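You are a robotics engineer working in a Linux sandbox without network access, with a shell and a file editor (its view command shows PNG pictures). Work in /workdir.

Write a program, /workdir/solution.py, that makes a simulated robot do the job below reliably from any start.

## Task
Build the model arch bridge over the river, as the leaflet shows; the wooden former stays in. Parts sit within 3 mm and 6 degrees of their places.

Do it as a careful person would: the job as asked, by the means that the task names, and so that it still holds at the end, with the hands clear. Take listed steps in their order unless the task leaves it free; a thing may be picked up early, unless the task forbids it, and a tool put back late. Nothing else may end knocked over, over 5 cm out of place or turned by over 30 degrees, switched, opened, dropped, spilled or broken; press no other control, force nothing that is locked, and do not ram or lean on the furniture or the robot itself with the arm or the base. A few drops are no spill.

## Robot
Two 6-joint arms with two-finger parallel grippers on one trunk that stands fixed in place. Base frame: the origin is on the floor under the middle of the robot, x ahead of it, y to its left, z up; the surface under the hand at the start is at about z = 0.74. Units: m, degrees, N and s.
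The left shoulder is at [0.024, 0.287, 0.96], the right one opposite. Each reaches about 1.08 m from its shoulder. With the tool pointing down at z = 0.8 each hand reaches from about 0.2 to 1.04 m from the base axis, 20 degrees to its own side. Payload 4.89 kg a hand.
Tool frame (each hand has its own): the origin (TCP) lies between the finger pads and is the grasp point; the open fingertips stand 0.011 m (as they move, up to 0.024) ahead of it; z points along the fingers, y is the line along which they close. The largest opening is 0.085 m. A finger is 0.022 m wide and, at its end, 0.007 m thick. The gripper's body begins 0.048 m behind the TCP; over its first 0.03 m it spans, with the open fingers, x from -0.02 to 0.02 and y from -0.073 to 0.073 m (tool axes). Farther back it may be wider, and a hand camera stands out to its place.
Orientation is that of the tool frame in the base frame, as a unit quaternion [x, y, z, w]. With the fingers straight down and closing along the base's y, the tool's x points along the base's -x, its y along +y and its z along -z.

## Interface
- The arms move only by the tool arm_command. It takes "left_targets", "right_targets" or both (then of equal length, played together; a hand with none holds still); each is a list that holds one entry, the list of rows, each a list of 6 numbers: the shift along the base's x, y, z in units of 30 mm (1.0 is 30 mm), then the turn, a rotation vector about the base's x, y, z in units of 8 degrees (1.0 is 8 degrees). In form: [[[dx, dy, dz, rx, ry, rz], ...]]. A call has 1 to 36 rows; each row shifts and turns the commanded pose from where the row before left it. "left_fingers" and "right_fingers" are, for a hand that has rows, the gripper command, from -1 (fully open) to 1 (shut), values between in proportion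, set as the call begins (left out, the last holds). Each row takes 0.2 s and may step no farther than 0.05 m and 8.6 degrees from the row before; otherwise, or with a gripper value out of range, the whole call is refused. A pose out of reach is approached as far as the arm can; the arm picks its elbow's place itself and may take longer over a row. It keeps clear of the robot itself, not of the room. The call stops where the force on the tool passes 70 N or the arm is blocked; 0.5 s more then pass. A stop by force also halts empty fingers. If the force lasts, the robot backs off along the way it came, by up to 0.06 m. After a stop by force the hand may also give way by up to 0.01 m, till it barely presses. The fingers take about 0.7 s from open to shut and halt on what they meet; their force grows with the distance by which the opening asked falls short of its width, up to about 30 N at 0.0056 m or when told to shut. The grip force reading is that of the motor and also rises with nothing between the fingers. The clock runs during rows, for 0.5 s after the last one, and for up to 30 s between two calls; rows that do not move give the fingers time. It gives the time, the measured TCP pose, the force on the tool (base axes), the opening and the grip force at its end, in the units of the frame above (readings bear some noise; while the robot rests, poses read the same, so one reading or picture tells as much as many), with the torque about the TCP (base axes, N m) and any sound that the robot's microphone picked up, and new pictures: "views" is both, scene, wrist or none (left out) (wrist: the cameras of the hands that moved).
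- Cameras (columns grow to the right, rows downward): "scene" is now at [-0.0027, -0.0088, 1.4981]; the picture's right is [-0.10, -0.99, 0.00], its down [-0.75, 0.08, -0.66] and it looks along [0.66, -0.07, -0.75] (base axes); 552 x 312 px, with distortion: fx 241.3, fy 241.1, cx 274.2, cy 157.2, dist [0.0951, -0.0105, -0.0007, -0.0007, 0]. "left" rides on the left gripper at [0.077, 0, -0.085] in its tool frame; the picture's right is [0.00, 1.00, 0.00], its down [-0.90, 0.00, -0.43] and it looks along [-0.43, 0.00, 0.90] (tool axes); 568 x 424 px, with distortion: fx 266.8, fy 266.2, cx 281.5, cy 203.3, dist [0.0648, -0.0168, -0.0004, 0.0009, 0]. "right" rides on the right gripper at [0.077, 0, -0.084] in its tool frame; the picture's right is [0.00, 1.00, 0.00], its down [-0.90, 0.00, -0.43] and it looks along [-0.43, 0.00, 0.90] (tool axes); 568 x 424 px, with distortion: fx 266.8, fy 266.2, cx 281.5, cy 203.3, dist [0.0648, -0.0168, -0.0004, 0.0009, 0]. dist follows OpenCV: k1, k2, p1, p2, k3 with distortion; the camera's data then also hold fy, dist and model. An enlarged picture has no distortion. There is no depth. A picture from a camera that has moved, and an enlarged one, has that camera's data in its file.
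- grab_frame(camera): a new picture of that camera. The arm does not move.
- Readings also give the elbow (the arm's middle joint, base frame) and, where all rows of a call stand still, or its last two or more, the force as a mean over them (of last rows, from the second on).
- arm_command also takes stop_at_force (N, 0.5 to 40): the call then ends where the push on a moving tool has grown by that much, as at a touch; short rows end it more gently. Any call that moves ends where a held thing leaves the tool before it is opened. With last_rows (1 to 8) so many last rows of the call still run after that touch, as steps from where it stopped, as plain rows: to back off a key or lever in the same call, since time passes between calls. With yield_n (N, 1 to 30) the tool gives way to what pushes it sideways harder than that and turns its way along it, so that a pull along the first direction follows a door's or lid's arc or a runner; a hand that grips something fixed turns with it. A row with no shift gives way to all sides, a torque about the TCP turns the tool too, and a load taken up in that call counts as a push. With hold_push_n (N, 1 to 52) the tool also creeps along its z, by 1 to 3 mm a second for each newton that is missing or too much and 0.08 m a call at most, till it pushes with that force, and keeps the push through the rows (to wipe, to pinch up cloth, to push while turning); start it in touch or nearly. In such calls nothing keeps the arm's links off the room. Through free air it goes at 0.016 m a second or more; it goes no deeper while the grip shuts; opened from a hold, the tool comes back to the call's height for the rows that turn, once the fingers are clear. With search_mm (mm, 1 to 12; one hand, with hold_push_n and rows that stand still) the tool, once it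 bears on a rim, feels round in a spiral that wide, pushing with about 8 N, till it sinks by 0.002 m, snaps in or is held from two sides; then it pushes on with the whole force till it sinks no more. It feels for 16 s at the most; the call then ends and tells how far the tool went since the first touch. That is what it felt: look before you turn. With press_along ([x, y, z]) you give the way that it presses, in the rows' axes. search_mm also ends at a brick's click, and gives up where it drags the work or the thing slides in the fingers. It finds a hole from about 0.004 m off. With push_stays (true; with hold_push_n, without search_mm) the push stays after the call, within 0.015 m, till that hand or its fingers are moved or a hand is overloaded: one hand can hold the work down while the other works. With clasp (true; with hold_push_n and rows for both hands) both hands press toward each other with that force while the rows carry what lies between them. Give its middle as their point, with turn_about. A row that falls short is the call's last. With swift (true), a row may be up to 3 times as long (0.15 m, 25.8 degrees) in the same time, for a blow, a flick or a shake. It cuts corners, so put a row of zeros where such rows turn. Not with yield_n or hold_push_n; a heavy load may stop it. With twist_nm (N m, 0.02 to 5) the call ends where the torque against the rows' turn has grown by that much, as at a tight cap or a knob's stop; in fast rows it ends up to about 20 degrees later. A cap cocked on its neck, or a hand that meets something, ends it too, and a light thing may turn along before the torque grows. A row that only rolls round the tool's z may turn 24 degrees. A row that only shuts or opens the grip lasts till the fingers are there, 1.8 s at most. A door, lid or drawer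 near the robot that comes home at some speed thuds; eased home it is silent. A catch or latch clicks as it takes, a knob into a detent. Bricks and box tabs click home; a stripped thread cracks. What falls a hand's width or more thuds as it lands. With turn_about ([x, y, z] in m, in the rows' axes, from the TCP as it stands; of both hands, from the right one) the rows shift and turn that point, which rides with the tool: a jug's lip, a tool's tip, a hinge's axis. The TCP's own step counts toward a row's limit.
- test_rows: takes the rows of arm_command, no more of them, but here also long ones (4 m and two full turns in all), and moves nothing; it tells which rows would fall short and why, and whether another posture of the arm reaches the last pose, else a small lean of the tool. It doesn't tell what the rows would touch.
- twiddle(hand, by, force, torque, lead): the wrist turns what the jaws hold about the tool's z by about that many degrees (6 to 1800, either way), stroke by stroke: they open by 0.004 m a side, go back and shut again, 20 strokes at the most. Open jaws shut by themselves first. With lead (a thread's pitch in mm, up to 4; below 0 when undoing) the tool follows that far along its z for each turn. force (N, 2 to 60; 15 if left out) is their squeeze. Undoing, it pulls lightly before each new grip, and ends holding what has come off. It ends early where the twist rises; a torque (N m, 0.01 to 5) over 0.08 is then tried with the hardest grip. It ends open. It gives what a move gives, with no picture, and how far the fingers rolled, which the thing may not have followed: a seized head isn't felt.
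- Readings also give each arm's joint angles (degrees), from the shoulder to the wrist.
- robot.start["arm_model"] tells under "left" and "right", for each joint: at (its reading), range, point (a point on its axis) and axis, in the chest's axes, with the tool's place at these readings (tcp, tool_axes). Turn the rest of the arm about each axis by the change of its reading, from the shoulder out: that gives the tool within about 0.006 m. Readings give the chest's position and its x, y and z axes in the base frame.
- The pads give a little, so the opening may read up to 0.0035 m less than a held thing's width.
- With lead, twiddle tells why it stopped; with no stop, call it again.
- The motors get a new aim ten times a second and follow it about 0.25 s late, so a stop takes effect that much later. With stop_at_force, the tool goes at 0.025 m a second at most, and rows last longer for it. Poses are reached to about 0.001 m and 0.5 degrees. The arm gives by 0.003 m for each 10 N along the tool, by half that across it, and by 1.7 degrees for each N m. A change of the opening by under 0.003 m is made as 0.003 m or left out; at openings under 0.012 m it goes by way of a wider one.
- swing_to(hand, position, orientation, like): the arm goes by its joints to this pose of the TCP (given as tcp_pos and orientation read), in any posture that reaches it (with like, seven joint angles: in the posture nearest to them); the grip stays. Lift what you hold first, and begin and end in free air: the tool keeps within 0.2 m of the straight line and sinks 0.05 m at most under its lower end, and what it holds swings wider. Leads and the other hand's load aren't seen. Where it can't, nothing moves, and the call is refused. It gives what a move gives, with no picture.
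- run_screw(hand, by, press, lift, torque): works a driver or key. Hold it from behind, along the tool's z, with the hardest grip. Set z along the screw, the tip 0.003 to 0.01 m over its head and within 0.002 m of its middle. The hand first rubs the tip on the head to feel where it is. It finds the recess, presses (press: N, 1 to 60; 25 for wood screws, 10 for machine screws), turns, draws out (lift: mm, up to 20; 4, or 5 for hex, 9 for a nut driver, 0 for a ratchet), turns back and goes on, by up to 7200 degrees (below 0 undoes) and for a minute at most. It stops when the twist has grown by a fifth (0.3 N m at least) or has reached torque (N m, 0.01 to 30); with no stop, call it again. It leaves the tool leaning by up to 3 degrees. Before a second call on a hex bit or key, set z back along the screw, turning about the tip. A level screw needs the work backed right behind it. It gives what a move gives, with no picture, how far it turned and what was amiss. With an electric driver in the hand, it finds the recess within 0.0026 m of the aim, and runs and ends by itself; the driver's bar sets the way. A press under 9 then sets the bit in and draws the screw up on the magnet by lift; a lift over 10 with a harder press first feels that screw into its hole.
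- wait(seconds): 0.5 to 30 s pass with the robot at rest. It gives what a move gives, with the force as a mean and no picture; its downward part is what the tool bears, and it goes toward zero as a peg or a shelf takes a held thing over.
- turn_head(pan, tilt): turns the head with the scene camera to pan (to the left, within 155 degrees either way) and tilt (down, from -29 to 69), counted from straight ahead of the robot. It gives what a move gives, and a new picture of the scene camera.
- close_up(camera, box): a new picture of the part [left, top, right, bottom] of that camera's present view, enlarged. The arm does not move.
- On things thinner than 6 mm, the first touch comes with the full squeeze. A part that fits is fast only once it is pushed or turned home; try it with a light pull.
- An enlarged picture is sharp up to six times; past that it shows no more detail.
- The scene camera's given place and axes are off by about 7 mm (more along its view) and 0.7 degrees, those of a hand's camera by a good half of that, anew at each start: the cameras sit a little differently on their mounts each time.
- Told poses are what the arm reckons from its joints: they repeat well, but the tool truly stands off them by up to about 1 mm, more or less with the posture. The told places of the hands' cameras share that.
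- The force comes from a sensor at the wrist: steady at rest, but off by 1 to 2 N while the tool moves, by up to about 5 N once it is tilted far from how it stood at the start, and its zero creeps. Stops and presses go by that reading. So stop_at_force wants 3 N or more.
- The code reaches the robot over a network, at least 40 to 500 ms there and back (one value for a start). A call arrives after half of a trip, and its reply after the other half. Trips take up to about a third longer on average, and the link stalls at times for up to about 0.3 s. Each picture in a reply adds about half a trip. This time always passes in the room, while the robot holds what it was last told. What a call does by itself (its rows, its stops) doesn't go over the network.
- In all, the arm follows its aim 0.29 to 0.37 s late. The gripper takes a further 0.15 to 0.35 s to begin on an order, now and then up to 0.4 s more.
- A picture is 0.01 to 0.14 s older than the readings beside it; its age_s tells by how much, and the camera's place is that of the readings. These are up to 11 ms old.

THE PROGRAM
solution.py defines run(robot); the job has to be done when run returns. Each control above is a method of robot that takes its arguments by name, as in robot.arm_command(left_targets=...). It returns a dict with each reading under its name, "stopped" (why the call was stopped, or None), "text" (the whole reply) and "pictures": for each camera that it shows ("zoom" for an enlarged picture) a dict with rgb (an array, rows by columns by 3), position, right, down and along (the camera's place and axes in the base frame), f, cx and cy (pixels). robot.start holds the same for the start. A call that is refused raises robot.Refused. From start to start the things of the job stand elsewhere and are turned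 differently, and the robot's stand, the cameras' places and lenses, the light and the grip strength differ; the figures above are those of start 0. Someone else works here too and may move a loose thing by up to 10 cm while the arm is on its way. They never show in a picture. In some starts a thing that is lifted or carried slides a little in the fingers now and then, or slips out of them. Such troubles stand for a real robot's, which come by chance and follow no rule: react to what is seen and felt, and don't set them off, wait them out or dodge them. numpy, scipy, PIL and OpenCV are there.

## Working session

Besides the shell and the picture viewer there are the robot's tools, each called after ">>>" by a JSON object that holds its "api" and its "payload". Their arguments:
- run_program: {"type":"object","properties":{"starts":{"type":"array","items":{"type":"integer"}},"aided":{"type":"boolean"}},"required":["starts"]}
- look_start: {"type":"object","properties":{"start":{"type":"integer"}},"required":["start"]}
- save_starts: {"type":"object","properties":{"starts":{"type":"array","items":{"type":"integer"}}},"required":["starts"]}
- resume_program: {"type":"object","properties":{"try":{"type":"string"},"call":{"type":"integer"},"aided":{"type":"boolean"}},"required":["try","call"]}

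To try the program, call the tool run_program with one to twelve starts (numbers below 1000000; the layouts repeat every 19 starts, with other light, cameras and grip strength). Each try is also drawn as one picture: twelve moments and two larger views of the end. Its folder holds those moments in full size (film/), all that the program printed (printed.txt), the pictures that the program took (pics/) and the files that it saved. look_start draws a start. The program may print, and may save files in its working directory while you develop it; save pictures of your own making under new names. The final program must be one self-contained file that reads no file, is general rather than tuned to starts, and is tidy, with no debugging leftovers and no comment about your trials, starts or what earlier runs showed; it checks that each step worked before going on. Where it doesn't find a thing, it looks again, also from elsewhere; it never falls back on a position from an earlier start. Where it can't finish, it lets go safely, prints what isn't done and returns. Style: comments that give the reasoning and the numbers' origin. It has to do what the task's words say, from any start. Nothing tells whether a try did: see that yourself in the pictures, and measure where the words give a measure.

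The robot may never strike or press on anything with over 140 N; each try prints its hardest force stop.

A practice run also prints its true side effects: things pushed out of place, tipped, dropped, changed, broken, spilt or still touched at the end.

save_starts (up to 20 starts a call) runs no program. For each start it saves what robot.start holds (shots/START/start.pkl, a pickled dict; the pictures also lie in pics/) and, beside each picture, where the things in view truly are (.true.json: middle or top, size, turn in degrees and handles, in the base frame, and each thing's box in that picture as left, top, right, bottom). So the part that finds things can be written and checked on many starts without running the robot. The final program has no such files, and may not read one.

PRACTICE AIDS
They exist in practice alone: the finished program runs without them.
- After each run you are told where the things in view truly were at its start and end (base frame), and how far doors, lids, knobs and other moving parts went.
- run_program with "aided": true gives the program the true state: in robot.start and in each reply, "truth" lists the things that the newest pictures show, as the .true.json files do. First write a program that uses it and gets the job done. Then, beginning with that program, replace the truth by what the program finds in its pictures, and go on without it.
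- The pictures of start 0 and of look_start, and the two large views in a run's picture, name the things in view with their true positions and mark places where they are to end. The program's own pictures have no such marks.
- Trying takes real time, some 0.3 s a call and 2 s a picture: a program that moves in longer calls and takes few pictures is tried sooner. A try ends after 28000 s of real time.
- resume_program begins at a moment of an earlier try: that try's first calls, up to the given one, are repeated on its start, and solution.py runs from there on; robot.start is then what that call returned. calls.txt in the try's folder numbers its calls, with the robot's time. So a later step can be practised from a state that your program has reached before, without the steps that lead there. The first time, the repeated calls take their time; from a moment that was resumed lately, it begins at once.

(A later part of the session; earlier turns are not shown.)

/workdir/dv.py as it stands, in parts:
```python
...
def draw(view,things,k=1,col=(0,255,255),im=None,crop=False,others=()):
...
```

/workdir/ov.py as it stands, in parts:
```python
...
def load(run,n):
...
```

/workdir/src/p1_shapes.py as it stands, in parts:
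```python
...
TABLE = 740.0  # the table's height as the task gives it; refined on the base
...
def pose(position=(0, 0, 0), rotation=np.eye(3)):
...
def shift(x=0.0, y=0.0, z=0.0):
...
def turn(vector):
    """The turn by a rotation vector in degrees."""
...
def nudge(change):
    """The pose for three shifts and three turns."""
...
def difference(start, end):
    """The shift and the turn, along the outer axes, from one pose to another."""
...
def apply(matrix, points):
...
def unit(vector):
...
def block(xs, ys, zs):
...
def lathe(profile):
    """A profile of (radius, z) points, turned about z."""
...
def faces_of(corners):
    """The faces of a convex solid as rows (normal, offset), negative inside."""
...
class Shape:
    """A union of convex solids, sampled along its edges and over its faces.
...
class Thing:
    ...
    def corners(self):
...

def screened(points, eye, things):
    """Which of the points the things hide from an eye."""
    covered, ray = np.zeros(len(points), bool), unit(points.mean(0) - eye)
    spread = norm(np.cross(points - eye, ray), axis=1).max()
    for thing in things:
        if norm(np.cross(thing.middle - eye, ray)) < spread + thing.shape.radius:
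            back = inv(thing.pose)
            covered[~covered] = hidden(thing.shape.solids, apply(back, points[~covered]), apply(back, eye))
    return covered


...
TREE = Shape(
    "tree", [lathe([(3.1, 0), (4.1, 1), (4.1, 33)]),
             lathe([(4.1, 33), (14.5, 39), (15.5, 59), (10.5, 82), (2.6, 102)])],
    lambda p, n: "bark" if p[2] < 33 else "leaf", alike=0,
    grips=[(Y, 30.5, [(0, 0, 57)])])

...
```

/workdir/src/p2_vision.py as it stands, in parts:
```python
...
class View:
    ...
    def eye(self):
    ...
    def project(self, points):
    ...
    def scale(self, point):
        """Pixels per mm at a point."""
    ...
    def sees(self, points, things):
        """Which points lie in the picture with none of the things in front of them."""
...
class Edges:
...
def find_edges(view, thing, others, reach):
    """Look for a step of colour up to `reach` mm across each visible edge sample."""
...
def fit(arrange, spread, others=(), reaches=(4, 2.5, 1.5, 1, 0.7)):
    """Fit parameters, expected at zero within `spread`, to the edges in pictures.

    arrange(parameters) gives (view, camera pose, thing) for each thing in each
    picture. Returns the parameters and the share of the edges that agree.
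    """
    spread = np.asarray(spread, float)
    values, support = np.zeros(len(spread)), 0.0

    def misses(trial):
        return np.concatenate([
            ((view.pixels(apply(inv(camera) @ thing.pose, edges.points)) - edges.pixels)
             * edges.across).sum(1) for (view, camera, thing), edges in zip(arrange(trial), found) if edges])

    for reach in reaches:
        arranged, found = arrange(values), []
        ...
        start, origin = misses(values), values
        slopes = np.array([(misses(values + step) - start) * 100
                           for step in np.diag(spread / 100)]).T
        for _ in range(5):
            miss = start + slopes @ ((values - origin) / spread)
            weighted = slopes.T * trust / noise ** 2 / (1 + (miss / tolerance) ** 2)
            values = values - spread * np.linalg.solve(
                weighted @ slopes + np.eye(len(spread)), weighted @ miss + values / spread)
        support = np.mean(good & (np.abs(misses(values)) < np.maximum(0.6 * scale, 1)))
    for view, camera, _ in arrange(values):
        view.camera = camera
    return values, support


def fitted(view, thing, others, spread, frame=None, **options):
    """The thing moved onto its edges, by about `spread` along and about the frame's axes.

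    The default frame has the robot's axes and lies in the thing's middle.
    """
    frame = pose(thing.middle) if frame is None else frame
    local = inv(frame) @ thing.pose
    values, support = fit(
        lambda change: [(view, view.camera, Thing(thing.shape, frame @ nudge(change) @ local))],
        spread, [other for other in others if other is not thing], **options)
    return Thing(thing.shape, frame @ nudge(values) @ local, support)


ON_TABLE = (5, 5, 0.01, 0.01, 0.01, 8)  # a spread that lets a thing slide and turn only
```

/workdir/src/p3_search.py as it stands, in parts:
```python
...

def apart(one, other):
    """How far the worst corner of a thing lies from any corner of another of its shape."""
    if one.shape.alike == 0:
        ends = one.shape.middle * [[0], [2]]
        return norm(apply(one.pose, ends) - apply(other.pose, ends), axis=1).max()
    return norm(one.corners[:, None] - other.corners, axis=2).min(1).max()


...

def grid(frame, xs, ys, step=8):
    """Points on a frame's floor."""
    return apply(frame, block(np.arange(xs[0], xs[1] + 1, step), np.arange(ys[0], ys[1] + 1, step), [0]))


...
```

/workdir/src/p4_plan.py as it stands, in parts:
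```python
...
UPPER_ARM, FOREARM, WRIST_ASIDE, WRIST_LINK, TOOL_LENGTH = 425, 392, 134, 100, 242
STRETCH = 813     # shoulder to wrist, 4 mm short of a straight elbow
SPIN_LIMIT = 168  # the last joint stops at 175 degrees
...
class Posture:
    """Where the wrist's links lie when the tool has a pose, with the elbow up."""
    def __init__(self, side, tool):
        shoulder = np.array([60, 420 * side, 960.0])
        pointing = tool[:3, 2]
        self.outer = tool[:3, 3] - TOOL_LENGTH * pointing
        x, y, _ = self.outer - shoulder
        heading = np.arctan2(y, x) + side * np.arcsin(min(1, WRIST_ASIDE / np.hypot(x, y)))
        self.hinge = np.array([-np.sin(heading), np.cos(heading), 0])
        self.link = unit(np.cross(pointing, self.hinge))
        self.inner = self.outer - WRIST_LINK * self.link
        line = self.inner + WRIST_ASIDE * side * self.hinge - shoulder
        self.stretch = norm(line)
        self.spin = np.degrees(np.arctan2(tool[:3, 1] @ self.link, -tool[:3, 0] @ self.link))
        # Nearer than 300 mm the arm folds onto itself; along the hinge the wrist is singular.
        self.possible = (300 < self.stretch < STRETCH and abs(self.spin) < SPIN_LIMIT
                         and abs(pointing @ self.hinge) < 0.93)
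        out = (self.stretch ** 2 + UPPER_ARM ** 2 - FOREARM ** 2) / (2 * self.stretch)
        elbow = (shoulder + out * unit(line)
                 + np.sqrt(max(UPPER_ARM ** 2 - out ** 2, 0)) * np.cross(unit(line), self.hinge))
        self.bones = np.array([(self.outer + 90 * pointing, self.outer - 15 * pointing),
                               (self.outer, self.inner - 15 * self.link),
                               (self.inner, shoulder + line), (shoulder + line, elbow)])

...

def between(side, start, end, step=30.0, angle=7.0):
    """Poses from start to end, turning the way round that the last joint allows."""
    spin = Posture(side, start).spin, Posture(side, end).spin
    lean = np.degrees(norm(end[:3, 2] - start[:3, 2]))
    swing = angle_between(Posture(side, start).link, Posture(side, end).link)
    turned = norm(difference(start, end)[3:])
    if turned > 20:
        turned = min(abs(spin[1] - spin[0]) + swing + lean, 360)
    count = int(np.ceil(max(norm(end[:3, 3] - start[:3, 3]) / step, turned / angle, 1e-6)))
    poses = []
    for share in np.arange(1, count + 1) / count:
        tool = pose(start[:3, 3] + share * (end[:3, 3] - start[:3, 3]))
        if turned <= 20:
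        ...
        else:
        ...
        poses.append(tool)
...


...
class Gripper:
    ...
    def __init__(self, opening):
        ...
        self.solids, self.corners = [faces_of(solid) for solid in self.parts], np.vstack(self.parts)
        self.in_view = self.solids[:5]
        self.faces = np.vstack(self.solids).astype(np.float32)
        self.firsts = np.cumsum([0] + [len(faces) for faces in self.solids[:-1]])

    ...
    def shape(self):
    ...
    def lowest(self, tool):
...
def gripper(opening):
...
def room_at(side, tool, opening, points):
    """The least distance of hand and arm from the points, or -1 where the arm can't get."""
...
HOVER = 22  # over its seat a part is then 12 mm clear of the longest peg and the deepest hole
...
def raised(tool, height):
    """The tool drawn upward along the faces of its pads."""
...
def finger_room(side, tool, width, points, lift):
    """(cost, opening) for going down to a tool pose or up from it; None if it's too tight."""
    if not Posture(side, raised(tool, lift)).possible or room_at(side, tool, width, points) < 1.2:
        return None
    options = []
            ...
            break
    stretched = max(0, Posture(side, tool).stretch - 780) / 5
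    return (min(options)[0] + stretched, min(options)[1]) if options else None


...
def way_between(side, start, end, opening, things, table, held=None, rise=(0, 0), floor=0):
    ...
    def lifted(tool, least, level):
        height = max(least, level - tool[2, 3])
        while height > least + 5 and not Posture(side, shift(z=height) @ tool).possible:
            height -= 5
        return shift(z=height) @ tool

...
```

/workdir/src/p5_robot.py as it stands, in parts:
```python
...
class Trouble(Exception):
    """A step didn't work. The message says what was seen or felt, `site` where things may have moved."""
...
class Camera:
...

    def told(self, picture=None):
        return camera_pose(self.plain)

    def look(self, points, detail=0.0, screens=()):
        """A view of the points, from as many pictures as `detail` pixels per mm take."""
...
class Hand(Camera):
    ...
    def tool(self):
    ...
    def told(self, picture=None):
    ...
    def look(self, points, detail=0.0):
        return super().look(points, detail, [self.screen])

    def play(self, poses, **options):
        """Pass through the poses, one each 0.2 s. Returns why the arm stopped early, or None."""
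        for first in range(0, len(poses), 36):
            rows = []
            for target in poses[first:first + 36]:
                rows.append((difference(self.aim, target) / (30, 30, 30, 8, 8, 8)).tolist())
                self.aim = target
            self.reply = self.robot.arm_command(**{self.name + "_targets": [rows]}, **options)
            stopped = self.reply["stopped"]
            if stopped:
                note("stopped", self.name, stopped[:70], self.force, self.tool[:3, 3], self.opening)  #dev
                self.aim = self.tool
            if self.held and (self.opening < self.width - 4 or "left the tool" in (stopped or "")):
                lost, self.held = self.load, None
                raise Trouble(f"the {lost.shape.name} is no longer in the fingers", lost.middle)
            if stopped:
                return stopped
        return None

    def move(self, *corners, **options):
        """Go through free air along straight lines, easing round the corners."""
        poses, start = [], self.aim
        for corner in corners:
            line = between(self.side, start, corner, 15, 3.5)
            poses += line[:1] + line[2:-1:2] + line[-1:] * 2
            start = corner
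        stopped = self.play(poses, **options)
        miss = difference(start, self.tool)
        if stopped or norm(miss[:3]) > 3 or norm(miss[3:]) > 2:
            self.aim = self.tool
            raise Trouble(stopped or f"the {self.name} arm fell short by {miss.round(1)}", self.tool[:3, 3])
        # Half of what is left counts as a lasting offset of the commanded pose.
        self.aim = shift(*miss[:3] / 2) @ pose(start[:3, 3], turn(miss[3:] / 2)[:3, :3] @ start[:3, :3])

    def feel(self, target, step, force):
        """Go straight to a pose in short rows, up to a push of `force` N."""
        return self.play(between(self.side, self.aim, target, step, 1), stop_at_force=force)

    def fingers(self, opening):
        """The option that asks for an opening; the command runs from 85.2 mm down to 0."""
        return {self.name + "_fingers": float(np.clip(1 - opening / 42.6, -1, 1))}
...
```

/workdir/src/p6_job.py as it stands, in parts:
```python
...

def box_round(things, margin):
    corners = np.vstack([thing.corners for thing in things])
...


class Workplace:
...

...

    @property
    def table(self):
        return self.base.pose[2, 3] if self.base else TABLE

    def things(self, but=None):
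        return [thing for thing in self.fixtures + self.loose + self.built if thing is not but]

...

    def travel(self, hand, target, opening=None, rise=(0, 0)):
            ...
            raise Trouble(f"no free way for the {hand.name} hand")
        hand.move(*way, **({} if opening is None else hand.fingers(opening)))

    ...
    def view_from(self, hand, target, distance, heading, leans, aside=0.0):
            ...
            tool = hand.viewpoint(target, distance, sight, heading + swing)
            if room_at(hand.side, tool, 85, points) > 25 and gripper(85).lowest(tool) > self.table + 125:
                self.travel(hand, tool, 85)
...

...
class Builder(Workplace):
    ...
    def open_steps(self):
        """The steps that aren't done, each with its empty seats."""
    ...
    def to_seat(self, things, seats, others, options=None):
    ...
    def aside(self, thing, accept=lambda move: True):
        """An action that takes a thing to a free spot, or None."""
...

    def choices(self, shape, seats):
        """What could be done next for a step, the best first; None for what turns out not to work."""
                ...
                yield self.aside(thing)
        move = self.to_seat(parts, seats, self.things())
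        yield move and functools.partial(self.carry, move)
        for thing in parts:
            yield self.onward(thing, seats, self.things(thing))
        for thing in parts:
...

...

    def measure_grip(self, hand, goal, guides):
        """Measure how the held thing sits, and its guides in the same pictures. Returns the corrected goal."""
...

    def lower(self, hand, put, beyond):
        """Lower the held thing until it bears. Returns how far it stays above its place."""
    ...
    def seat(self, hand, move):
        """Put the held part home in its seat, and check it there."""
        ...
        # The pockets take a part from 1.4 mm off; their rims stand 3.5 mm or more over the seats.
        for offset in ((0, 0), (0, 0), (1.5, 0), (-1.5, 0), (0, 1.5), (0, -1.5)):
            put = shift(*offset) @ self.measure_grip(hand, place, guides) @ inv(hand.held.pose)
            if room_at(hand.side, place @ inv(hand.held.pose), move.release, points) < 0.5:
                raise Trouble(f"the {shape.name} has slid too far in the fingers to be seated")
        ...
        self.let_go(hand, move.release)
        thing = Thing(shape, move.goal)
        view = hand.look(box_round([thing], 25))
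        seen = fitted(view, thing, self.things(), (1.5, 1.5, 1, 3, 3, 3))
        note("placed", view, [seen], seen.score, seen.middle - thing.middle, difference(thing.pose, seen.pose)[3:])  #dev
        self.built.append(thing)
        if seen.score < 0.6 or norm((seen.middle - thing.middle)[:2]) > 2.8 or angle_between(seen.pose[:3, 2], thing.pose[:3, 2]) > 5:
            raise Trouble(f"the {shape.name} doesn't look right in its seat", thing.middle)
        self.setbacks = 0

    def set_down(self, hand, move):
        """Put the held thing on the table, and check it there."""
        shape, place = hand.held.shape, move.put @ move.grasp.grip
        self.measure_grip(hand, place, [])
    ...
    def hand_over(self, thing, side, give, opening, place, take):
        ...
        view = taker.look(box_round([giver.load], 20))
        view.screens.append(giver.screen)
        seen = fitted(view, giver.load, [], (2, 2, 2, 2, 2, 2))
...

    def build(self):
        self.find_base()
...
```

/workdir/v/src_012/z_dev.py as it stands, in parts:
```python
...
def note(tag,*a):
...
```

View /workdir/v/o.png

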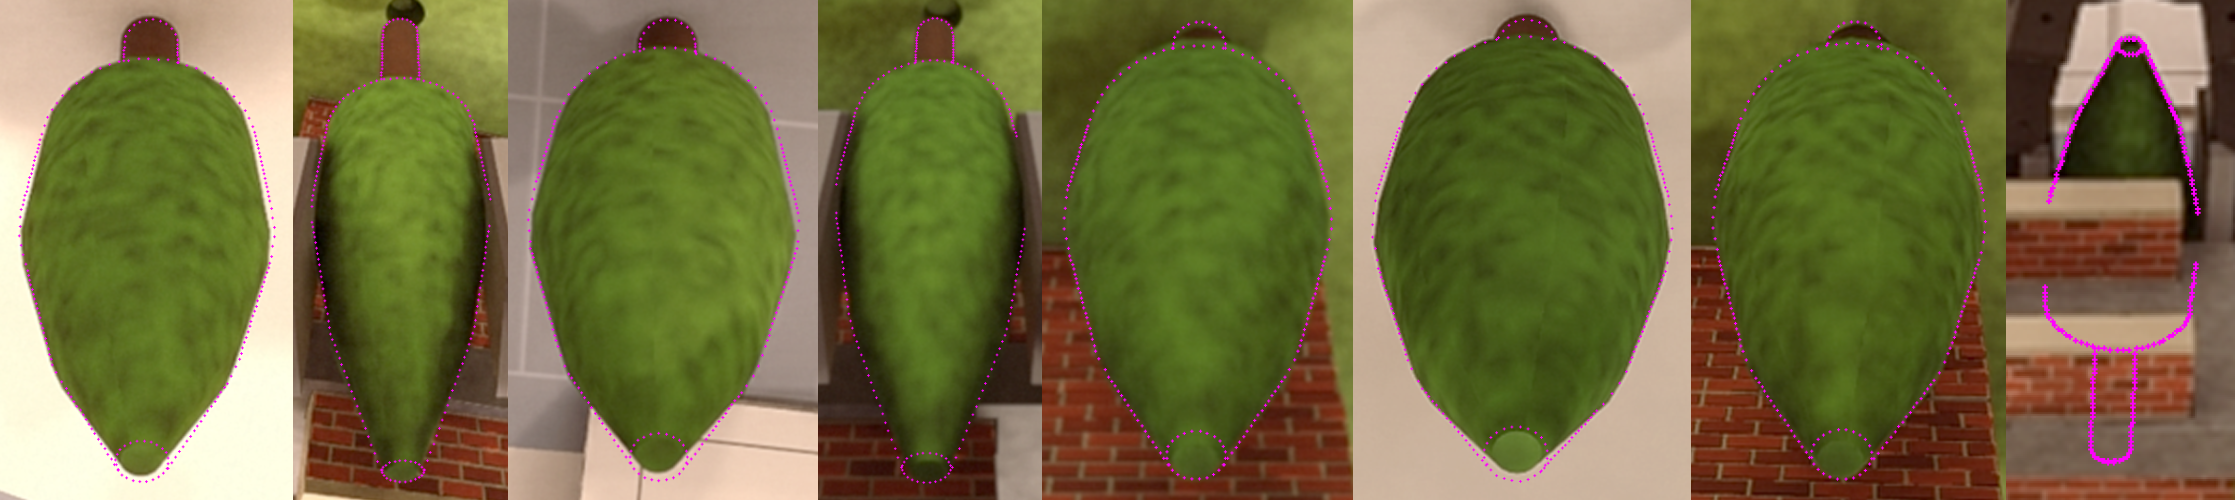

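```bash
cd /workdir && cat > t17.py <<'P'
from ov import *
D=[]
for r in ['014_start12','014_start1','014_start5']:
    for f in sorted(glob.glob(f'runs/{r}/n*.pkl')):
        tag=f[:-4].split('_')[-1];n=int(os.path.basename(f)[1:4])
        if tag in('confirm','over','overhead','placed','survey'):
            v,T,l=load(r,n)
            for t in T:
                if t.shape is TREE and (tag=='survey' and v.scale(t.middle)>.9 or t is T[0]) and (r,n)!=('014_start12',75):
                    if v.sees(t.cloud,[x for x in T if x is not t]).mean()>.4: D.append([tag,v,t.pose,[x for x in T if x is not t]])
print([d[0] for d in D])
prof=np.array([(3.1,0),(4.1,1),(4.1,33),(14.5,39),(15.5,59),(10.5,82),(2.6,102)])
mk=lambda p:Shape('t',[lathe(p[:3]),lathe(p[2:])],lambda p,n:None,alike=0)
for it in range(6):
    S=mk(prof);A=[];b=[];W=[];nv=len(D)
    for i,d in enumerate(D):
        tag,v,P,O=d;t=Thing(S,P);e=find_edges(v,t,O,1.2 if it<3 else .8)
        if e is None: continue
        def miss(pts,P): return ((v.project(apply(P,pts))-e.pixels)*e.across).sum(1)/e.scale
        m=miss(e.points,P);J=np.zeros((len(m),14+6*nv));rad=unit(e.points*(1,1,0))
        for k in range(7):
            w=np.interp(e.points[:,2],prof[:,1],np.eye(7)[k])[:,None]
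            J[:,k]=(miss(e.points+.01*w*rad,P)-m)*100;J[:,7+k]=(miss(e.points+.01*w*Z,P)-m)*100
        for k in range(6): J[:,14+6*i+k]=(miss(e.points,P@shift(z=57)@nudge(np.eye(6)[k]*.01)@shift(z=-57))-m)*100
        A.append(J);b.append(m);W.append(e.found*e.trust/(1+(m/.4)**2)/np.maximum(.3,.5/e.scale)**2)
    A=np.vstack(A);b=np.concatenate(b);W=np.concatenate(W)
    sp=[.5]*7+[.01,.01,1,2,2,2,1]
    for d in D: sp+=[2,2,.3,.05,.05,.01] if d[0] in('confirm','placed') else [2,2,1,.05,.05,.01] if d[0]=='survey' else [1,1,1,.7,.7,.01]
    x=-np.linalg.solve((A.T*W)@A+np.diag(1/np.square(sp)),(A.T*W)@b)
    prof=prof+x[:14].reshape(2,7).T
    for i,d in enumerate(D): d[2]=d[2]@shift(z=57)@nudge(x[14+6*i:20+6*i])@shift(z=-57)
    print(it,np.sqrt(np.average(b**2,weights=W)).round(3),prof.round(2).tolist())
ims=[]
for tag,v,P,O in [d for d in D if d[0] in('confirm','over','placed')][:9]:
    v.rgb=255*(v.rgb/255)**.7;im=draw(v,[Thing(mk(prof),P)],2,crop=True,col=(255,0,255));s=450/im.shape[0];ims.append(cv2.resize(im,None,fx=s,fy=s,interpolation=cv2.INTER_AREA))
cv2.imwrite('v/o.png',np.hstack(ims)[...,::-1])
P
python3 t17.py
```

```text
['survey', 'survey', 'survey', 'confirm', 'over', 'confirm', 'over', 'survey', 'survey', 'survey', 'confirm', 'over', 'placed', 'confirm', 'over', 'over', 'placed', 'survey', 'survey', 'survey', 'survey', 'survey', 'survey', 'confirm', 'over', 'placed']
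0 0.297 [[3.1, 0.0], [4.28, 1.0], [4.57, 33.0], [14.09, 38.06], [15.1, 60.73], [10.3, 82.71], [2.37, 101.89]]
1 0.197 [[3.1, 0.0], [4.32, 1.0], [4.6, 33.0], [13.96, 37.8], [14.96, 61.52], [10.17, 83.22], [2.18, 102.02]]
2 0.152 [[3.1, 0.0], [4.34, 1.0], [4.59, 33.0], [13.94, 37.71], [14.92, 61.76], [10.12, 83.43], [2.06, 102.06]]
3 0.126 [[3.1, 0.0], [4.35, 1.0], [4.58, 33.0], [13.93, 37.72], [14.91, 61.89], [10.09, 83.56], [2.01, 102.11]]
4 0.119 [[3.1, 0.0], [4.37, 1.0], [4.55, 33.0], [13.93, 37.7], [14.9, 61.91], [10.08, 83.6], [1.99, 102.11]]
5 0.116 [[3.1, 0.0], [4.38, 1.01], [4.53, 33.0], [13.93, 37.69], [14.9, 61.91], [10.08, 83.6], [1.99, 102.09]]
```

View /workdir/v/o.png

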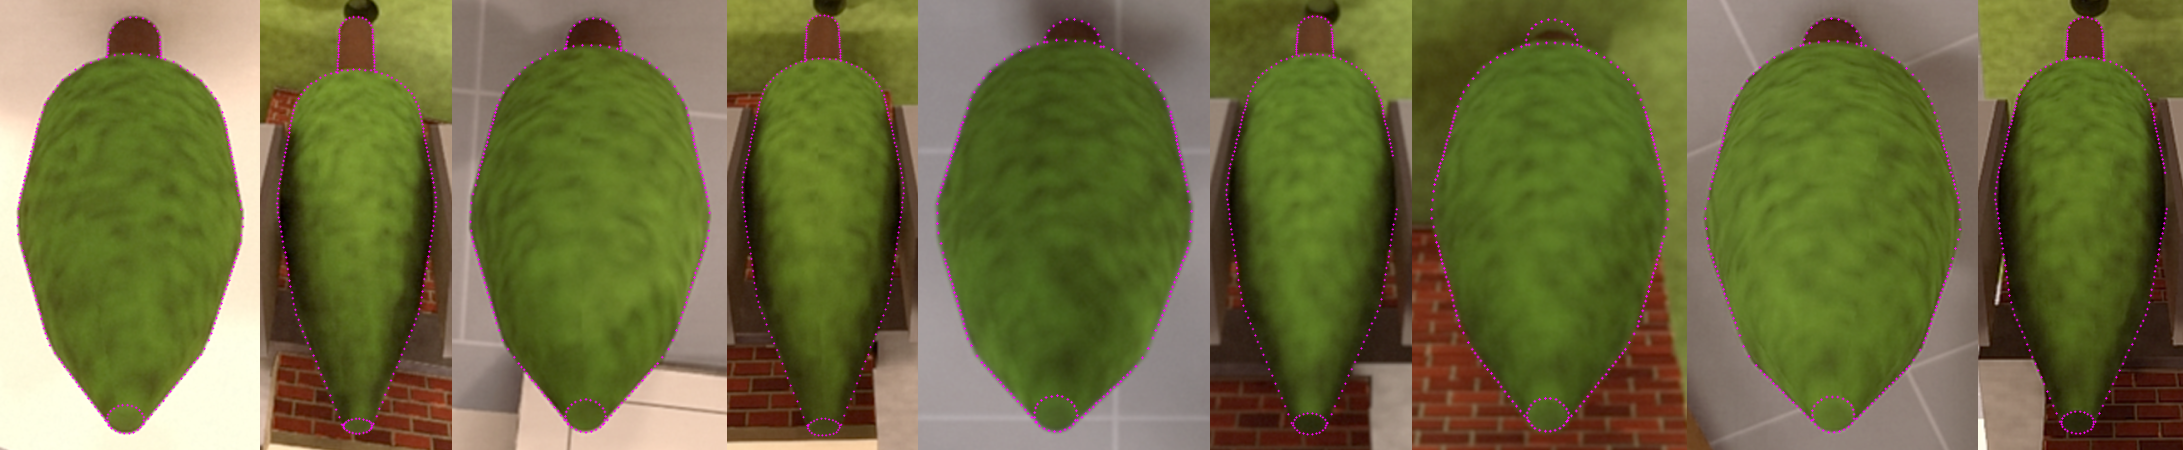

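```bash
cd /workdir && cp -r src v/src_014 && python3 - <<'P'
import re
def sub(f,a,b,n=1):
    s=open(f).read();assert s.count(a)>=1,(f,a);
    if n==1: assert s.count(a)==1,(f,a,s.count(a))
    open(f,'w').write(s.replace(a,b))
f='src/p1_shapes.py'
sub(f,'''lathe([(3.1, 0), (4.1, 1), (4.1, 33)]),
             lathe([(4.1, 33), (14.5, 39), (15.5, 59), (10.5, 82), (2.6, 102)])],''','''lathe([(3.1, 0), (4.2, 1), (4.2, 33)]),
             lathe([(4.2, 33), (13.9, 37.7), (14.9, 62), (10.1, 83.6), (2, 102)])],''')
sub(f,'grips=[(Y, 30.5, [(0, 0, 57)])])','grips=[(Y, 29.8, [(0, 0, 59)])])')
f='src/p2_vision.py'
sub(f,'''        support = np.mean(good & (np.abs(misses(values)) < np.maximum(0.6 * scale, 1)))
''','''        agree = good & (np.abs(misses(values)) < np.maximum(0.6 * scale, 1))
    # An edge counts by how much it tells, so that a long thing's ends weigh as much as its sides.
    weighted = slopes.T / noise ** 2
    leverage = (weighted * np.linalg.solve(weighted @ slopes + np.eye(len(spread)), slopes.T)).sum(0)
    fit.plain = agree.mean()  #dev
''')
sub(f,'''    return values, support


def fitted(view,''','''    return values, np.average(agree, weights=leverage + 1e-12)


def fitted(views,''')
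sub(f,'values, support = np.zeros(len(spread)), 0.0','values = np.zeros(len(spread))')
sub(f,'''lambda change: [(view, view.camera, Thing(thing.shape, frame @ nudge(change) @ local))],''','''lambda change: [(view, view.camera, Thing(thing.shape, frame @ nudge(change) @ local)) for view in views],''')
for f in('src/p3_search.py','src/p6_job.py'):
    s=open(f).read();s=re.sub(r'(?<![a-z])fitted\((finder\.view|view),',r'fitted([\1],',s);open(f,'w').write(s)
P
cat > ed.py <<'P'
def sub(f,a,b,n=1):
    f='/workdir/src/'+[x for x in __import__('os').listdir('/workdir/src') if x.startswith(f)][0]
    s=open(f).read();assert s.count(a)==n,(f,a,s.count(a))
    open(f,'w').write(s.replace(a,b))
def cut(f,a,b,new):
    "replace from the start of a up to the start of b"
    f='/workdir/src/'+[x for x in __import__('os').listdir('/workdir/src') if x.startswith(f)][0]
    s=open(f).read();assert s.count(a)==1,(a,s.count(a));i=s.index(a);j=s.index(b,i+1) if b else len(s)
    open(f,'w').write(s[:i]+new+s[j:])
P
cat > t18.py <<'P'
from ov import *
import sys
for r in sys.argv[1:]:
    for f in sorted(glob.glob(f'runs/{r}/n*_over.pkl')):
        n=int(os.path.basename(f)[1:4]);v,T,l=load(r,n);w,T2,_=load(r,n+1);tool=v.screens[0][1];h=T[0]
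        free=[2,.8,2,.4,3,.4] if h.shape.alike else [2,.8,2,1.5,3,1.5];o=[]
        for leap in [(0,0,0),(6.5,0,0),(-6.5,0,0),(0,7,0),(0,-7,0),(0,0,9),(0,0,-9)]:
            g=Thing(h.shape,tool@shift(leap[0],0,leap[1])@turn(Y*leap[2])@inv(tool)@h.pose)
            s=fitted([v,w],g,T[1:],free,tool);o.append(f'{apart(s,h):4.1f}:{s.score:.2f}/{fit.plain:.2f}')
        print(n,f'{h.shape.name[:8]:8}',' '.join(o),flush=True)
P
python3 t18.py 014_start12 > o1.txt & python3 t18.py 014_start5 > o2.txt; wait; cat o1.txt o2.txt
```

```text
16 abutment  0.0:0.95/0.95  7.1:0.60/0.60  4.8:0.56/0.62  5.1:0.69/0.70  4.9:0.59/0.66  0.0:0.94/0.95  0.0:0.95/0.96
20 abutment  0.0:0.95/0.95  4.8:0.52/0.59  4.8:0.36/0.39  4.3:0.56/0.59  5.5:0.50/0.55  0.0:0.95/0.95  0.0:0.95/0.95
24 former    0.0:0.97/0.97  4.3:0.66/0.65  4.8:0.52/0.50  6.6:0.61/0.62  8.3:0.54/0.54 11.2:0.57/0.56  7.3:0.47/0.49
28 arch seg  0.0:0.92/0.95  8.2:0.47/0.51  7.8:0.53/0.56  7.5:0.59/0.57  8.6:0.60/0.65  0.5:0.89/0.94  0.5:0.98/0.98
32 arch seg  0.0:0.97/0.97  9.6:0.43/0.49  7.0:0.49/0.53  6.7:0.70/0.70  7.7:0.50/0.52  0.3:0.97/0.97  0.3:0.97/0.98
37 arch seg  0.1:0.93/0.93  9.2:0.55/0.49  7.5:0.56/0.51  7.4:0.53/0.55  8.3:0.53/0.52  0.1:0.94/0.93  0.2:0.94/0.94
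41 arch seg  0.1:0.99/0.99  7.7:0.56/0.51  8.0:0.59/0.56  7.2:0.50/0.50  6.2:0.71/0.65  0.1:0.99/0.99  0.1:0.99/0.99
45 keystone  0.0:0.90/0.89  6.6:0.61/0.61  7.7:0.57/0.59  9.2:0.64/0.62  9.0:0.43/0.43  0.1:0.91/0.89  0.1:0.90/0.88
49 spandrel  0.0:0.95/0.95  7.7:0.59/0.59  2.6:0.66/0.56  6.2:0.59/0.59  3.9:0.71/0.73  0.0:0.95/0.95  0.0:0.95/0.95
53 spandrel  0.0:0.95/0.95  8.0:0.58/0.56  3.2:0.57/0.54  5.2:0.51/0.53  7.4:0.59/0.60  0.1:0.95/0.95  0.0:0.95/0.95
57 deck      0.0:0.95/0.96  6.2:0.75/0.75  6.2:0.79/0.78  7.3:0.52/0.51  6.4:0.56/0.55 20.3:0.45/0.47 19.9:0.46/0.46
61 parapet   0.1:0.89/0.91  8.5:0.75/0.79  6.4:0.76/0.79  9.1:0.70/0.78  5.2:0.72/0.67 15.3:0.62/0.57 14.4:0.54/0.49
65 parapet   0.1:0.70/0.73  7.3:0.65/0.70  7.0:0.86/0.88 10.7:0.73/0.74  5.6:0.69/0.71 25.7:0.48/0.53 25.0:0.55/0.54
67 parapet   0.5:0.80/0.81  6.6:0.68/0.73  8.4:0.70/0.73 10.8:0.68/0.72  4.9:0.69/0.72 27.3:0.50/0.50 23.8:0.59/0.58
69 parapet   0.1:0.75/0.76  7.4:0.68/0.69  7.3:0.84/0.85 12.0:0.69/0.71  5.0:0.65/0.63 23.2:0.49/0.54 24.7:0.62/0.60
73 tree      0.4:0.97/0.97  4.3:0.65/0.74  3.1:0.81/0.82  5.1:0.70/0.75 11.1:0.63/0.67  0.5:0.92/0.96  0.4:0.97/0.97
80 tree      0.9:0.87/0.90  6.4:0.63/0.66  3.6:0.68/0.73  6.6:0.59/0.64 10.8:0.63/0.62  0.6:0.82/0.87  1.0:0.87/0.90
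16 abutment  0.0:0.96/0.96  6.2:0.57/0.57  6.4:0.50/0.56  5.4:0.59/0.60  6.3:0.57/0.64  0.3:0.84/0.84  0.0:0.96/0.96
25 abutment  0.1:0.89/0.87  5.1:0.50/0.49  6.0:0.60/0.57  6.0:0.51/0.48  6.1:0.41/0.41  0.1:0.89/0.87  0.1:0.88/0.87
29 former    0.1:0.94/0.95  4.3:0.66/0.62  6.1:0.52/0.50  8.5:0.53/0.51  9.9:0.62/0.57 12.0:0.47/0.44 12.3:0.51/0.50
33 arch seg  0.3:0.98/0.98  7.1:0.47/0.46  7.5:0.43/0.47  6.9:0.66/0.64  7.7:0.62/0.63  0.1:0.98/0.98  0.5:0.96/0.97
37 arch seg  0.0:0.94/0.96 10.0:0.56/0.58  6.8:0.57/0.60  6.9:0.60/0.59  8.2:0.63/0.65  0.2:0.94/0.97  0.2:0.93/0.96
41 arch seg  0.1:0.92/0.94  5.4:0.53/0.48  5.0:0.52/0.48  9.1:0.45/0.49  7.4:0.51/0.49  0.2:0.92/0.93  0.1:0.92/0.93
50 arch seg  0.1:0.98/0.98  5.5:0.56/0.56  6.5:0.65/0.58  8.0:0.57/0.59  7.0:0.49/0.51  0.1:0.98/0.98  0.1:0.98/0.98
52 arch seg  0.0:0.93/0.93  7.2:0.55/0.57 10.5:0.68/0.70 10.2:0.51/0.53  7.8:0.56/0.49  0.1:0.93/0.94  0.1:0.93/0.93
56 keystone  0.1:0.97/0.98  6.9:0.64/0.63  5.2:0.68/0.60  3.2:0.65/0.57  5.4:0.68/0.59  0.4:0.96/0.98  0.5:0.97/0.98
60 spandrel  0.1:0.87/0.88  6.8:0.50/0.48  6.6:0.56/0.58  5.1:0.48/0.54  7.5:0.52/0.56  0.1:0.87/0.89  7.9:0.56/0.58
64 spandrel  0.0:0.90/0.93  5.9:0.61/0.56  4.3:0.47/0.42  3.8:0.56/0.59  4.2:0.63/0.68  0.0:0.90/0.93  0.0:0.90/0.93
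68 deck      0.0:0.94/0.94  5.1:0.73/0.73  6.8:0.70/0.69  8.4:0.52/0.48  8.4:0.50/0.48 20.6:0.42/0.42 21.1:0.47/0.47
72 parapet   0.1:0.88/0.88  8.1:0.72/0.77  6.9:0.72/0.76 12.7:0.59/0.57  4.7:0.70/0.66 17.1:0.55/0.55 15.0:0.54/0.49
76 parapet   0.1:0.90/0.92  6.5:0.75/0.77  7.0:0.68/0.74 10.9:0.69/0.72  4.7:0.72/0.75 23.9:0.50/0.48 23.4:0.63/0.56
80 tree      0.4:0.93/0.91  4.5:0.70/0.70  7.8:0.75/0.70  4.4:0.71/0.71  8.5:0.78/0.73  2.5:0.80/0.84 10.1:0.67/0.68
```

```bash
cd /workdir && python3 - <<'P'
from ed import *
# plain share again
cut('p2','        agree = good & (np.abs','    for view, camera, _ in arrange(values):','''        support = np.mean(good & (np.abs(misses(values)) < np.maximum(0.6 * scale, 1)))
''')
sub('p2','return values, np.average(agree, weights=leverage + 1e-12)','return values, support')
sub('p2','values = np.zeros(len(spread))','values, support = np.zeros(len(spread)), 0.0')
sub('p2','''ON_TABLE = (5,''','''def best_fit(views, thing, others, spread, frame, leaps):
    """The best of the fits that begin at leaps from a thing's pose, since one fit reaches only 4 mm.

    A leap is three shifts and three turns in the frame, all in mm at the thing's far end.
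    """
    local, best = inv(frame) @ thing.pose, Thing(thing.shape, thing.pose, -1)
    arms = [norm(np.cross(apply(local, thing.shape.corners), axis), axis=1).max() for axis in (X, Y, Z)]
    for leap in sorted(leaps, key=norm):
        guess = frame @ nudge(np.r_[leap[:3], np.degrees(np.divide(leap[3:], arms))]) @ local
        seen = fitted(views, Thing(thing.shape, guess), [other for other in others if other is not thing],
                      spread, frame)
        seen.score -= 0.004 * apart(seen, thing)
        best = max(best, seen, key=lambda each: each.score)
        if best.score > 0.87:  # bricks and grain lend a wrong fit up to 0.82
            break
    return best


def refound(views, thing, others):
    """A thing that should be in its seat, where the pictures show it."""
    leaps = [np.zeros(6)] + [size * axis for axis in np.eye(6) for size in (5, -5, 10, -10)]
    return best_fit(views, thing, others, (1.5, 1.5, 1, 3, 3, 3), thing.pose, leaps)


ON_TABLE = (5,''')
# apart/overlap belong with the shapes
s=open('src/p3_search.py').read();i=s.index('def apart(');j=s.index('def grid(');blk=s[i:j];open('src/p3_search.py','w').write(s[:i]+s[j:])
sub('p1','def screened(points',blk+'def screened(points')
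# planner
sub('p4','STRETCH = 813     # shoulder to wrist, 4 mm short of a straight elbow','STRETCH = 815     # shoulder to wrist, 2 mm short of a straight elbow')
cut('p4','        self.bones = np.array([(self.outer + 90','def between(','''        aside = -WRIST_ASIDE * side * self.hinge
        self.bones = np.array([(self.outer + 90 * pointing, self.outer - 15 * pointing),
                               (self.outer, self.inner - 15 * self.link),
                               (self.inner, shoulder + line), (shoulder + line, elbow),
                               (elbow, elbow + aside), (elbow + aside, shoulder + aside)])

    @property
    def solids(self):
        ball = 70 * unit(np.vstack([block((-1, 1), (-1, 1), (-1, 1)), np.eye(3), -np.eye(3)]))
        return [faces_of(np.vstack([start + ball, end + ball])) for start, end in self.bones]

    def room(self, points):
        """How far the points stay from the wrist and the forearm, which are 100 mm thick."""
        bones = self.bones[:4]
        start, length = bones[:, 0], bones[:, 1] - bones[:, 0]
        floor = bones[..., 2].min() - 50
        offsets = points[points[:, 2] > floor - 30, None] - start
        along = ((offsets * length).sum(-1) / (length ** 2).sum(-1)).clip(0, 1)
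        return min(norm(offsets - along[..., None] * length, axis=-1).min(initial=1e3) - 50, floor - TABLE)


''')
sub('p4','''    if not Posture(side, raised(tool, lift)).possible or room_at(side, tool, width, points) < 1.2:
        return None''','''    stretch = max(Posture(side, each).stretch for each in (tool, raised(tool, lift)))
    if stretch > STRETCH - 2 or room_at(side, tool, width, points) < 1.2:
        return None''')
sub('p4','''    stretched = max(0, Posture(side, tool).stretch - 780) / 5
    return (min(options)[0] + stretched, min(options)[1]) if options else None''','''    # Making up for a part that has turned by 2.5 degrees takes 14 mm more of the arm's reach.
    stretched = (max(0, stretch - 780) / 9) ** 2
    return (min(options)[0] + stretched, min(options)[1]) if options else None''')
sub('p4','''        while height > least + 5 and not Posture(side, shift(z=height) @ tool).possible:
            height -= 5''','''        while height > 0 and not Posture(side, shift(z=height) @ tool).possible:
            height = max(0, height - 5)''')
sub('p4','''        self.in_view = self.solids[:5]
''','')
# robot
cut('p5','''    @property
    def screen(self):''','    def told(self, picture=None):\n        # A picture','''    @property
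    def screens(self):
        """Hand and arm, as they hide things from other cameras."""
        return [(gripper(self.opening).solids, self.tool), (Posture(self.side, self.tool).solids, np.eye(4))]

''')
sub('p5','return super().look(points, detail, [self.screen])','''fingers_and_palm = gripper(self.opening).solids[:5]
        return super().look(points, detail, [(fingers_and_palm, self.tool)])''')
cut('p5','    def play(self','    def feel(self','''    def play(self, poses, **options):
        """Pass through the poses, one each 0.2 s. Returns why the arm stopped early, or None."""
        rows = []
        for start, end in zip([self.aim] + poses, poses):
            row = difference(start, end) / (30, 30, 30, 8, 8, 8)
            parts = int(max(norm(row[:3]), norm(row[3:])) / 1.05) + 1  # a row may turn 8.6 degrees
            rows += [(row / parts).tolist()] * parts
        for first in range(0, len(rows), 36):
            try:
                self.reply = self.robot.arm_command(**{self.name + "_targets": [rows[first:first + 36]]}, **options)
            except self.robot.Refused as refusal:
                raise Trouble(f"the {self.name} arm refused: {refusal}") from refusal
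            self.aim, stopped = self.tool, self.reply["stopped"]
            if stopped:  #dev
                note("stopped", self.name, stopped[:70], self.force, self.tool[:3, 3], self.opening)  #dev
            if self.held and (self.opening < self.width - 4 or "left the tool" in (stopped or "")):
                lost, self.held = self.load, None
                raise Trouble(f"the {lost.shape.name} is no longer in the fingers", lost.middle)
            if stopped:
                return stopped
        self.aim = poses[-1]
        return None

    def move(self, *corners, tolerance=3, **options):
        """Go through free air along straight lines, easing round the corners."""
        poses = []
        for start, end in zip((self.aim, *corners), corners):
            line = between(self.side, start, end, 15, 3.5)
            poses += line[:1] + line[2:-1:2] + line[-1:] * 2
        end = corners[-1]
        stopped = self.play(poses, **options)
        if not stopped and norm(difference(end, self.tool)) > 2:
            stopped = self.play([end] * 5)  # a stretched arm is slow to arrive
        if not stopped and norm(difference(end, self.tool)) > 2:
            self.aim = self.tool
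            stopped = self.play([end] * 5)
        miss = difference(end, self.tool)
        if stopped or norm(miss) > tolerance:
            self.aim = self.tool
            raise Trouble(stopped or f"the {self.name} arm fell short by {miss.round(1)}", self.tool[:3, 3])
        # Half of what is left counts as a lasting offset of the commanded pose.
        self.aim = shift(*miss[:3] / 2) @ pose(end[:3, 3], turn(miss[3:] / 2)[:3, :3] @ end[:3, :3])

''')
# job
sub('p6','hand.move(*way, **({} if','hand.move(*way, tolerance=8, **({} if')
sub('p6','''            if room_at(hand.side, tool, 85, points) > 25 and gripper(85).lowest(tool) > self.table + 125:''','''            if (room_at(hand.side, tool, 85, points) > 25 and gripper(85).lowest(tool) > self.table + 125
                    and Posture(hand.side, tool).stretch < STRETCH - 8):''')
cut('p6','    def measure_grip(self','    def lower(self','''    def two_views(self, hand, shown, guides):
        """Views of things by a hand and by the head, and how the guides lie off their places in them."""
        near = hand.look(box_round(shown, 30))
        far = self.head.look(box_round(shown, 45), screens=hand.screens)
        frame, far_camera = pose(shown[-1].middle), far.camera

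        def offset(values):
            return frame @ shift(*values[:3]) @ turn(Z * values[3]) @ inv(frame)

        def arrange(values):
            cameras = (near, near.camera), (far, offset(values) @ far_camera @ shift(*values[4:]))
            return [(view, camera, Thing(thing.shape, offset(values) @ thing.pose))
                    for view, camera in cameras for thing in guides]

        rest = [thing for thing in self.things() if thing not in guides] + shown[:1]
        values, _ = fit(arrange, [1.2, 1.2, 0.6, 0.3, 1, 1, 1], rest, reaches=(3, 2, 1.5, 1, 0.7))
        note("guides", values, _)  #dev
        return [near, far], offset(values)

    def measure_grip(self, hand, goal, guides):
        """Measure how the held thing sits. Returns the goal, corrected on its guides in the same pictures."""
        tool, load = hand.tool, hand.load
        views, offset = self.two_views(hand, [load, Thing(load.shape, goal)], guides)
        # The pads let a thing slide along them and turn about their axis, a round one about
        # any. Its weight does most of that, so the leaps spread downward.
        stiff = 0.4 if load.shape.alike else 1.5
        down = unit(-tool[2, :3] * (1, 0, 1))
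        leaps = [np.r_[sunk * down + across * np.cross(Y, down), turned * Y] for sunk, across, turned
                 in itertools.product((0, 5, 10), (0, -5, 5), (0, -5, 5, -10, 10))]
        seen = best_fit(views, load, self.things(), (2, 0.8, 2, stiff, 3, stiff), tool, leaps)
        note("over", views[0], [seen] + [Thing(t.shape, offset @ t.pose) for t in guides], difference(hand.held.pose, inv(tool) @ seen.pose), seen.score)  #dev
        note("overhead", views[1], [seen] + [Thing(t.shape, offset @ t.pose) for t in guides])  #dev
        hand.held = Thing(load.shape, inv(tool) @ seen.pose)
        return offset @ goal

''')
cut('p6','''        thing = Thing(shape, move.goal)
        view = hand.look''','    def set_down(self','''        thing = Thing(shape, move.goal)
        views, offset = self.two_views(hand, [thing], guides)
        due = Thing(shape, offset @ thing.pose)
        seen = refound(views, due, self.things())
        note("placed", views[0], [seen], seen.score, apart(seen, due), seen.middle - due.middle, difference(due.pose, seen.pose)[3:])  #dev
        note("placedhead", views[1], [seen])  #dev
        self.built.append(thing)
        if seen.score < 0.65 or apart(seen, due) > SEATED:
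            raise Trouble(f"the {shape.name} doesn't look right in its seat", thing.middle)
        self.setbacks = 0

''')
sub('p6','''            put = shift(*offset) @ self.measure_grip(hand, place, guides) @ inv(hand.held.pose)
            if room_at(hand.side, place @ inv(hand.held.pose), move.release, points) < 0.5:''','''            put = shift(*trial) @ self.measure_grip(hand, place, guides) @ inv(hand.held.pose)
            if any(room_at(hand.side, shift(z=height) @ place @ inv(hand.held.pose), move.release, points) < 0.5
                   for height in (0, HOVER)):''')
sub('p6','for offset in ((0, 0), (0, 0), (1.5, 0)','for trial in ((0, 0), (0, 0), (1.5, 0)')
sub('p6','view.screens.append(giver.screen)','view.screens += giver.screens')
sub('p6','''        move = self.to_seat(parts, seats, self.things())
''','''        move = self.to_seat(parts, seats, self.things())
        if move and move.cost > 20:
            yield self.aside(move.thing, lambda relay: self.eases(relay, move, seats))
''')
sub('p6','''    def choices(self, shape, seats):''','''    def eases(self, relay, move, seats):
        """Whether setting a part down in between spares it an awkward carry to its seat."""
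        better = self.to_seat([Thing(move.thing.shape, relay.goal)], seats, self.things(move.thing))
        return better and better.cost < move.cost - 10

    def choices(self, shape, seats):''')
sub('p6','''def box_round(things, margin):''','''# A part is in its seat while none of its corners lies farther off than this. One that sits on
# a rim, or a tree that leans in its hole, is off by more; 3 mm and 6 degrees would allow 6 mm.
SEATED = 3.2


def box_round(things, margin):''')
cut('p6','    def build(self):',None,'''    def next_steps(self):
        """The things to do, one by one; each is chosen when the one before it has ended."""
        while self.preparing:
            yield self.preparing[0]
        while True:
            holder = next((hand for hand in self.hands.values() if hand.held), None)
            if holder:
                yield functools.partial(self.unload, holder)
            elif self.sites:
                yield functools.partial(self.take_stock, self.sites.pop())
            elif self.open_steps():
                yield self.advance
            else:
                return

    def build(self):
        pass
''')
P
grep -n "def advance" -A12 src/p6_job.py
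```

```text
510:    def advance(self, shape, seats):
511-        if not any(thing.shape is shape for thing in self.loose):
512-            self.search_all_over()
513-        action = next(filter(None, self.choices(shape, seats)), None)
514-        if not action:
515-            raise Trouble(f"no {shape.name} can be brought to its seat")
516-        action()
517-
518-    def next_steps(self):
519-        """The things to do, one by one; each is chosen when the one before it has ended."""
520-        while self.preparing:
521-            yield self.preparing[0]
522-        while True:
```

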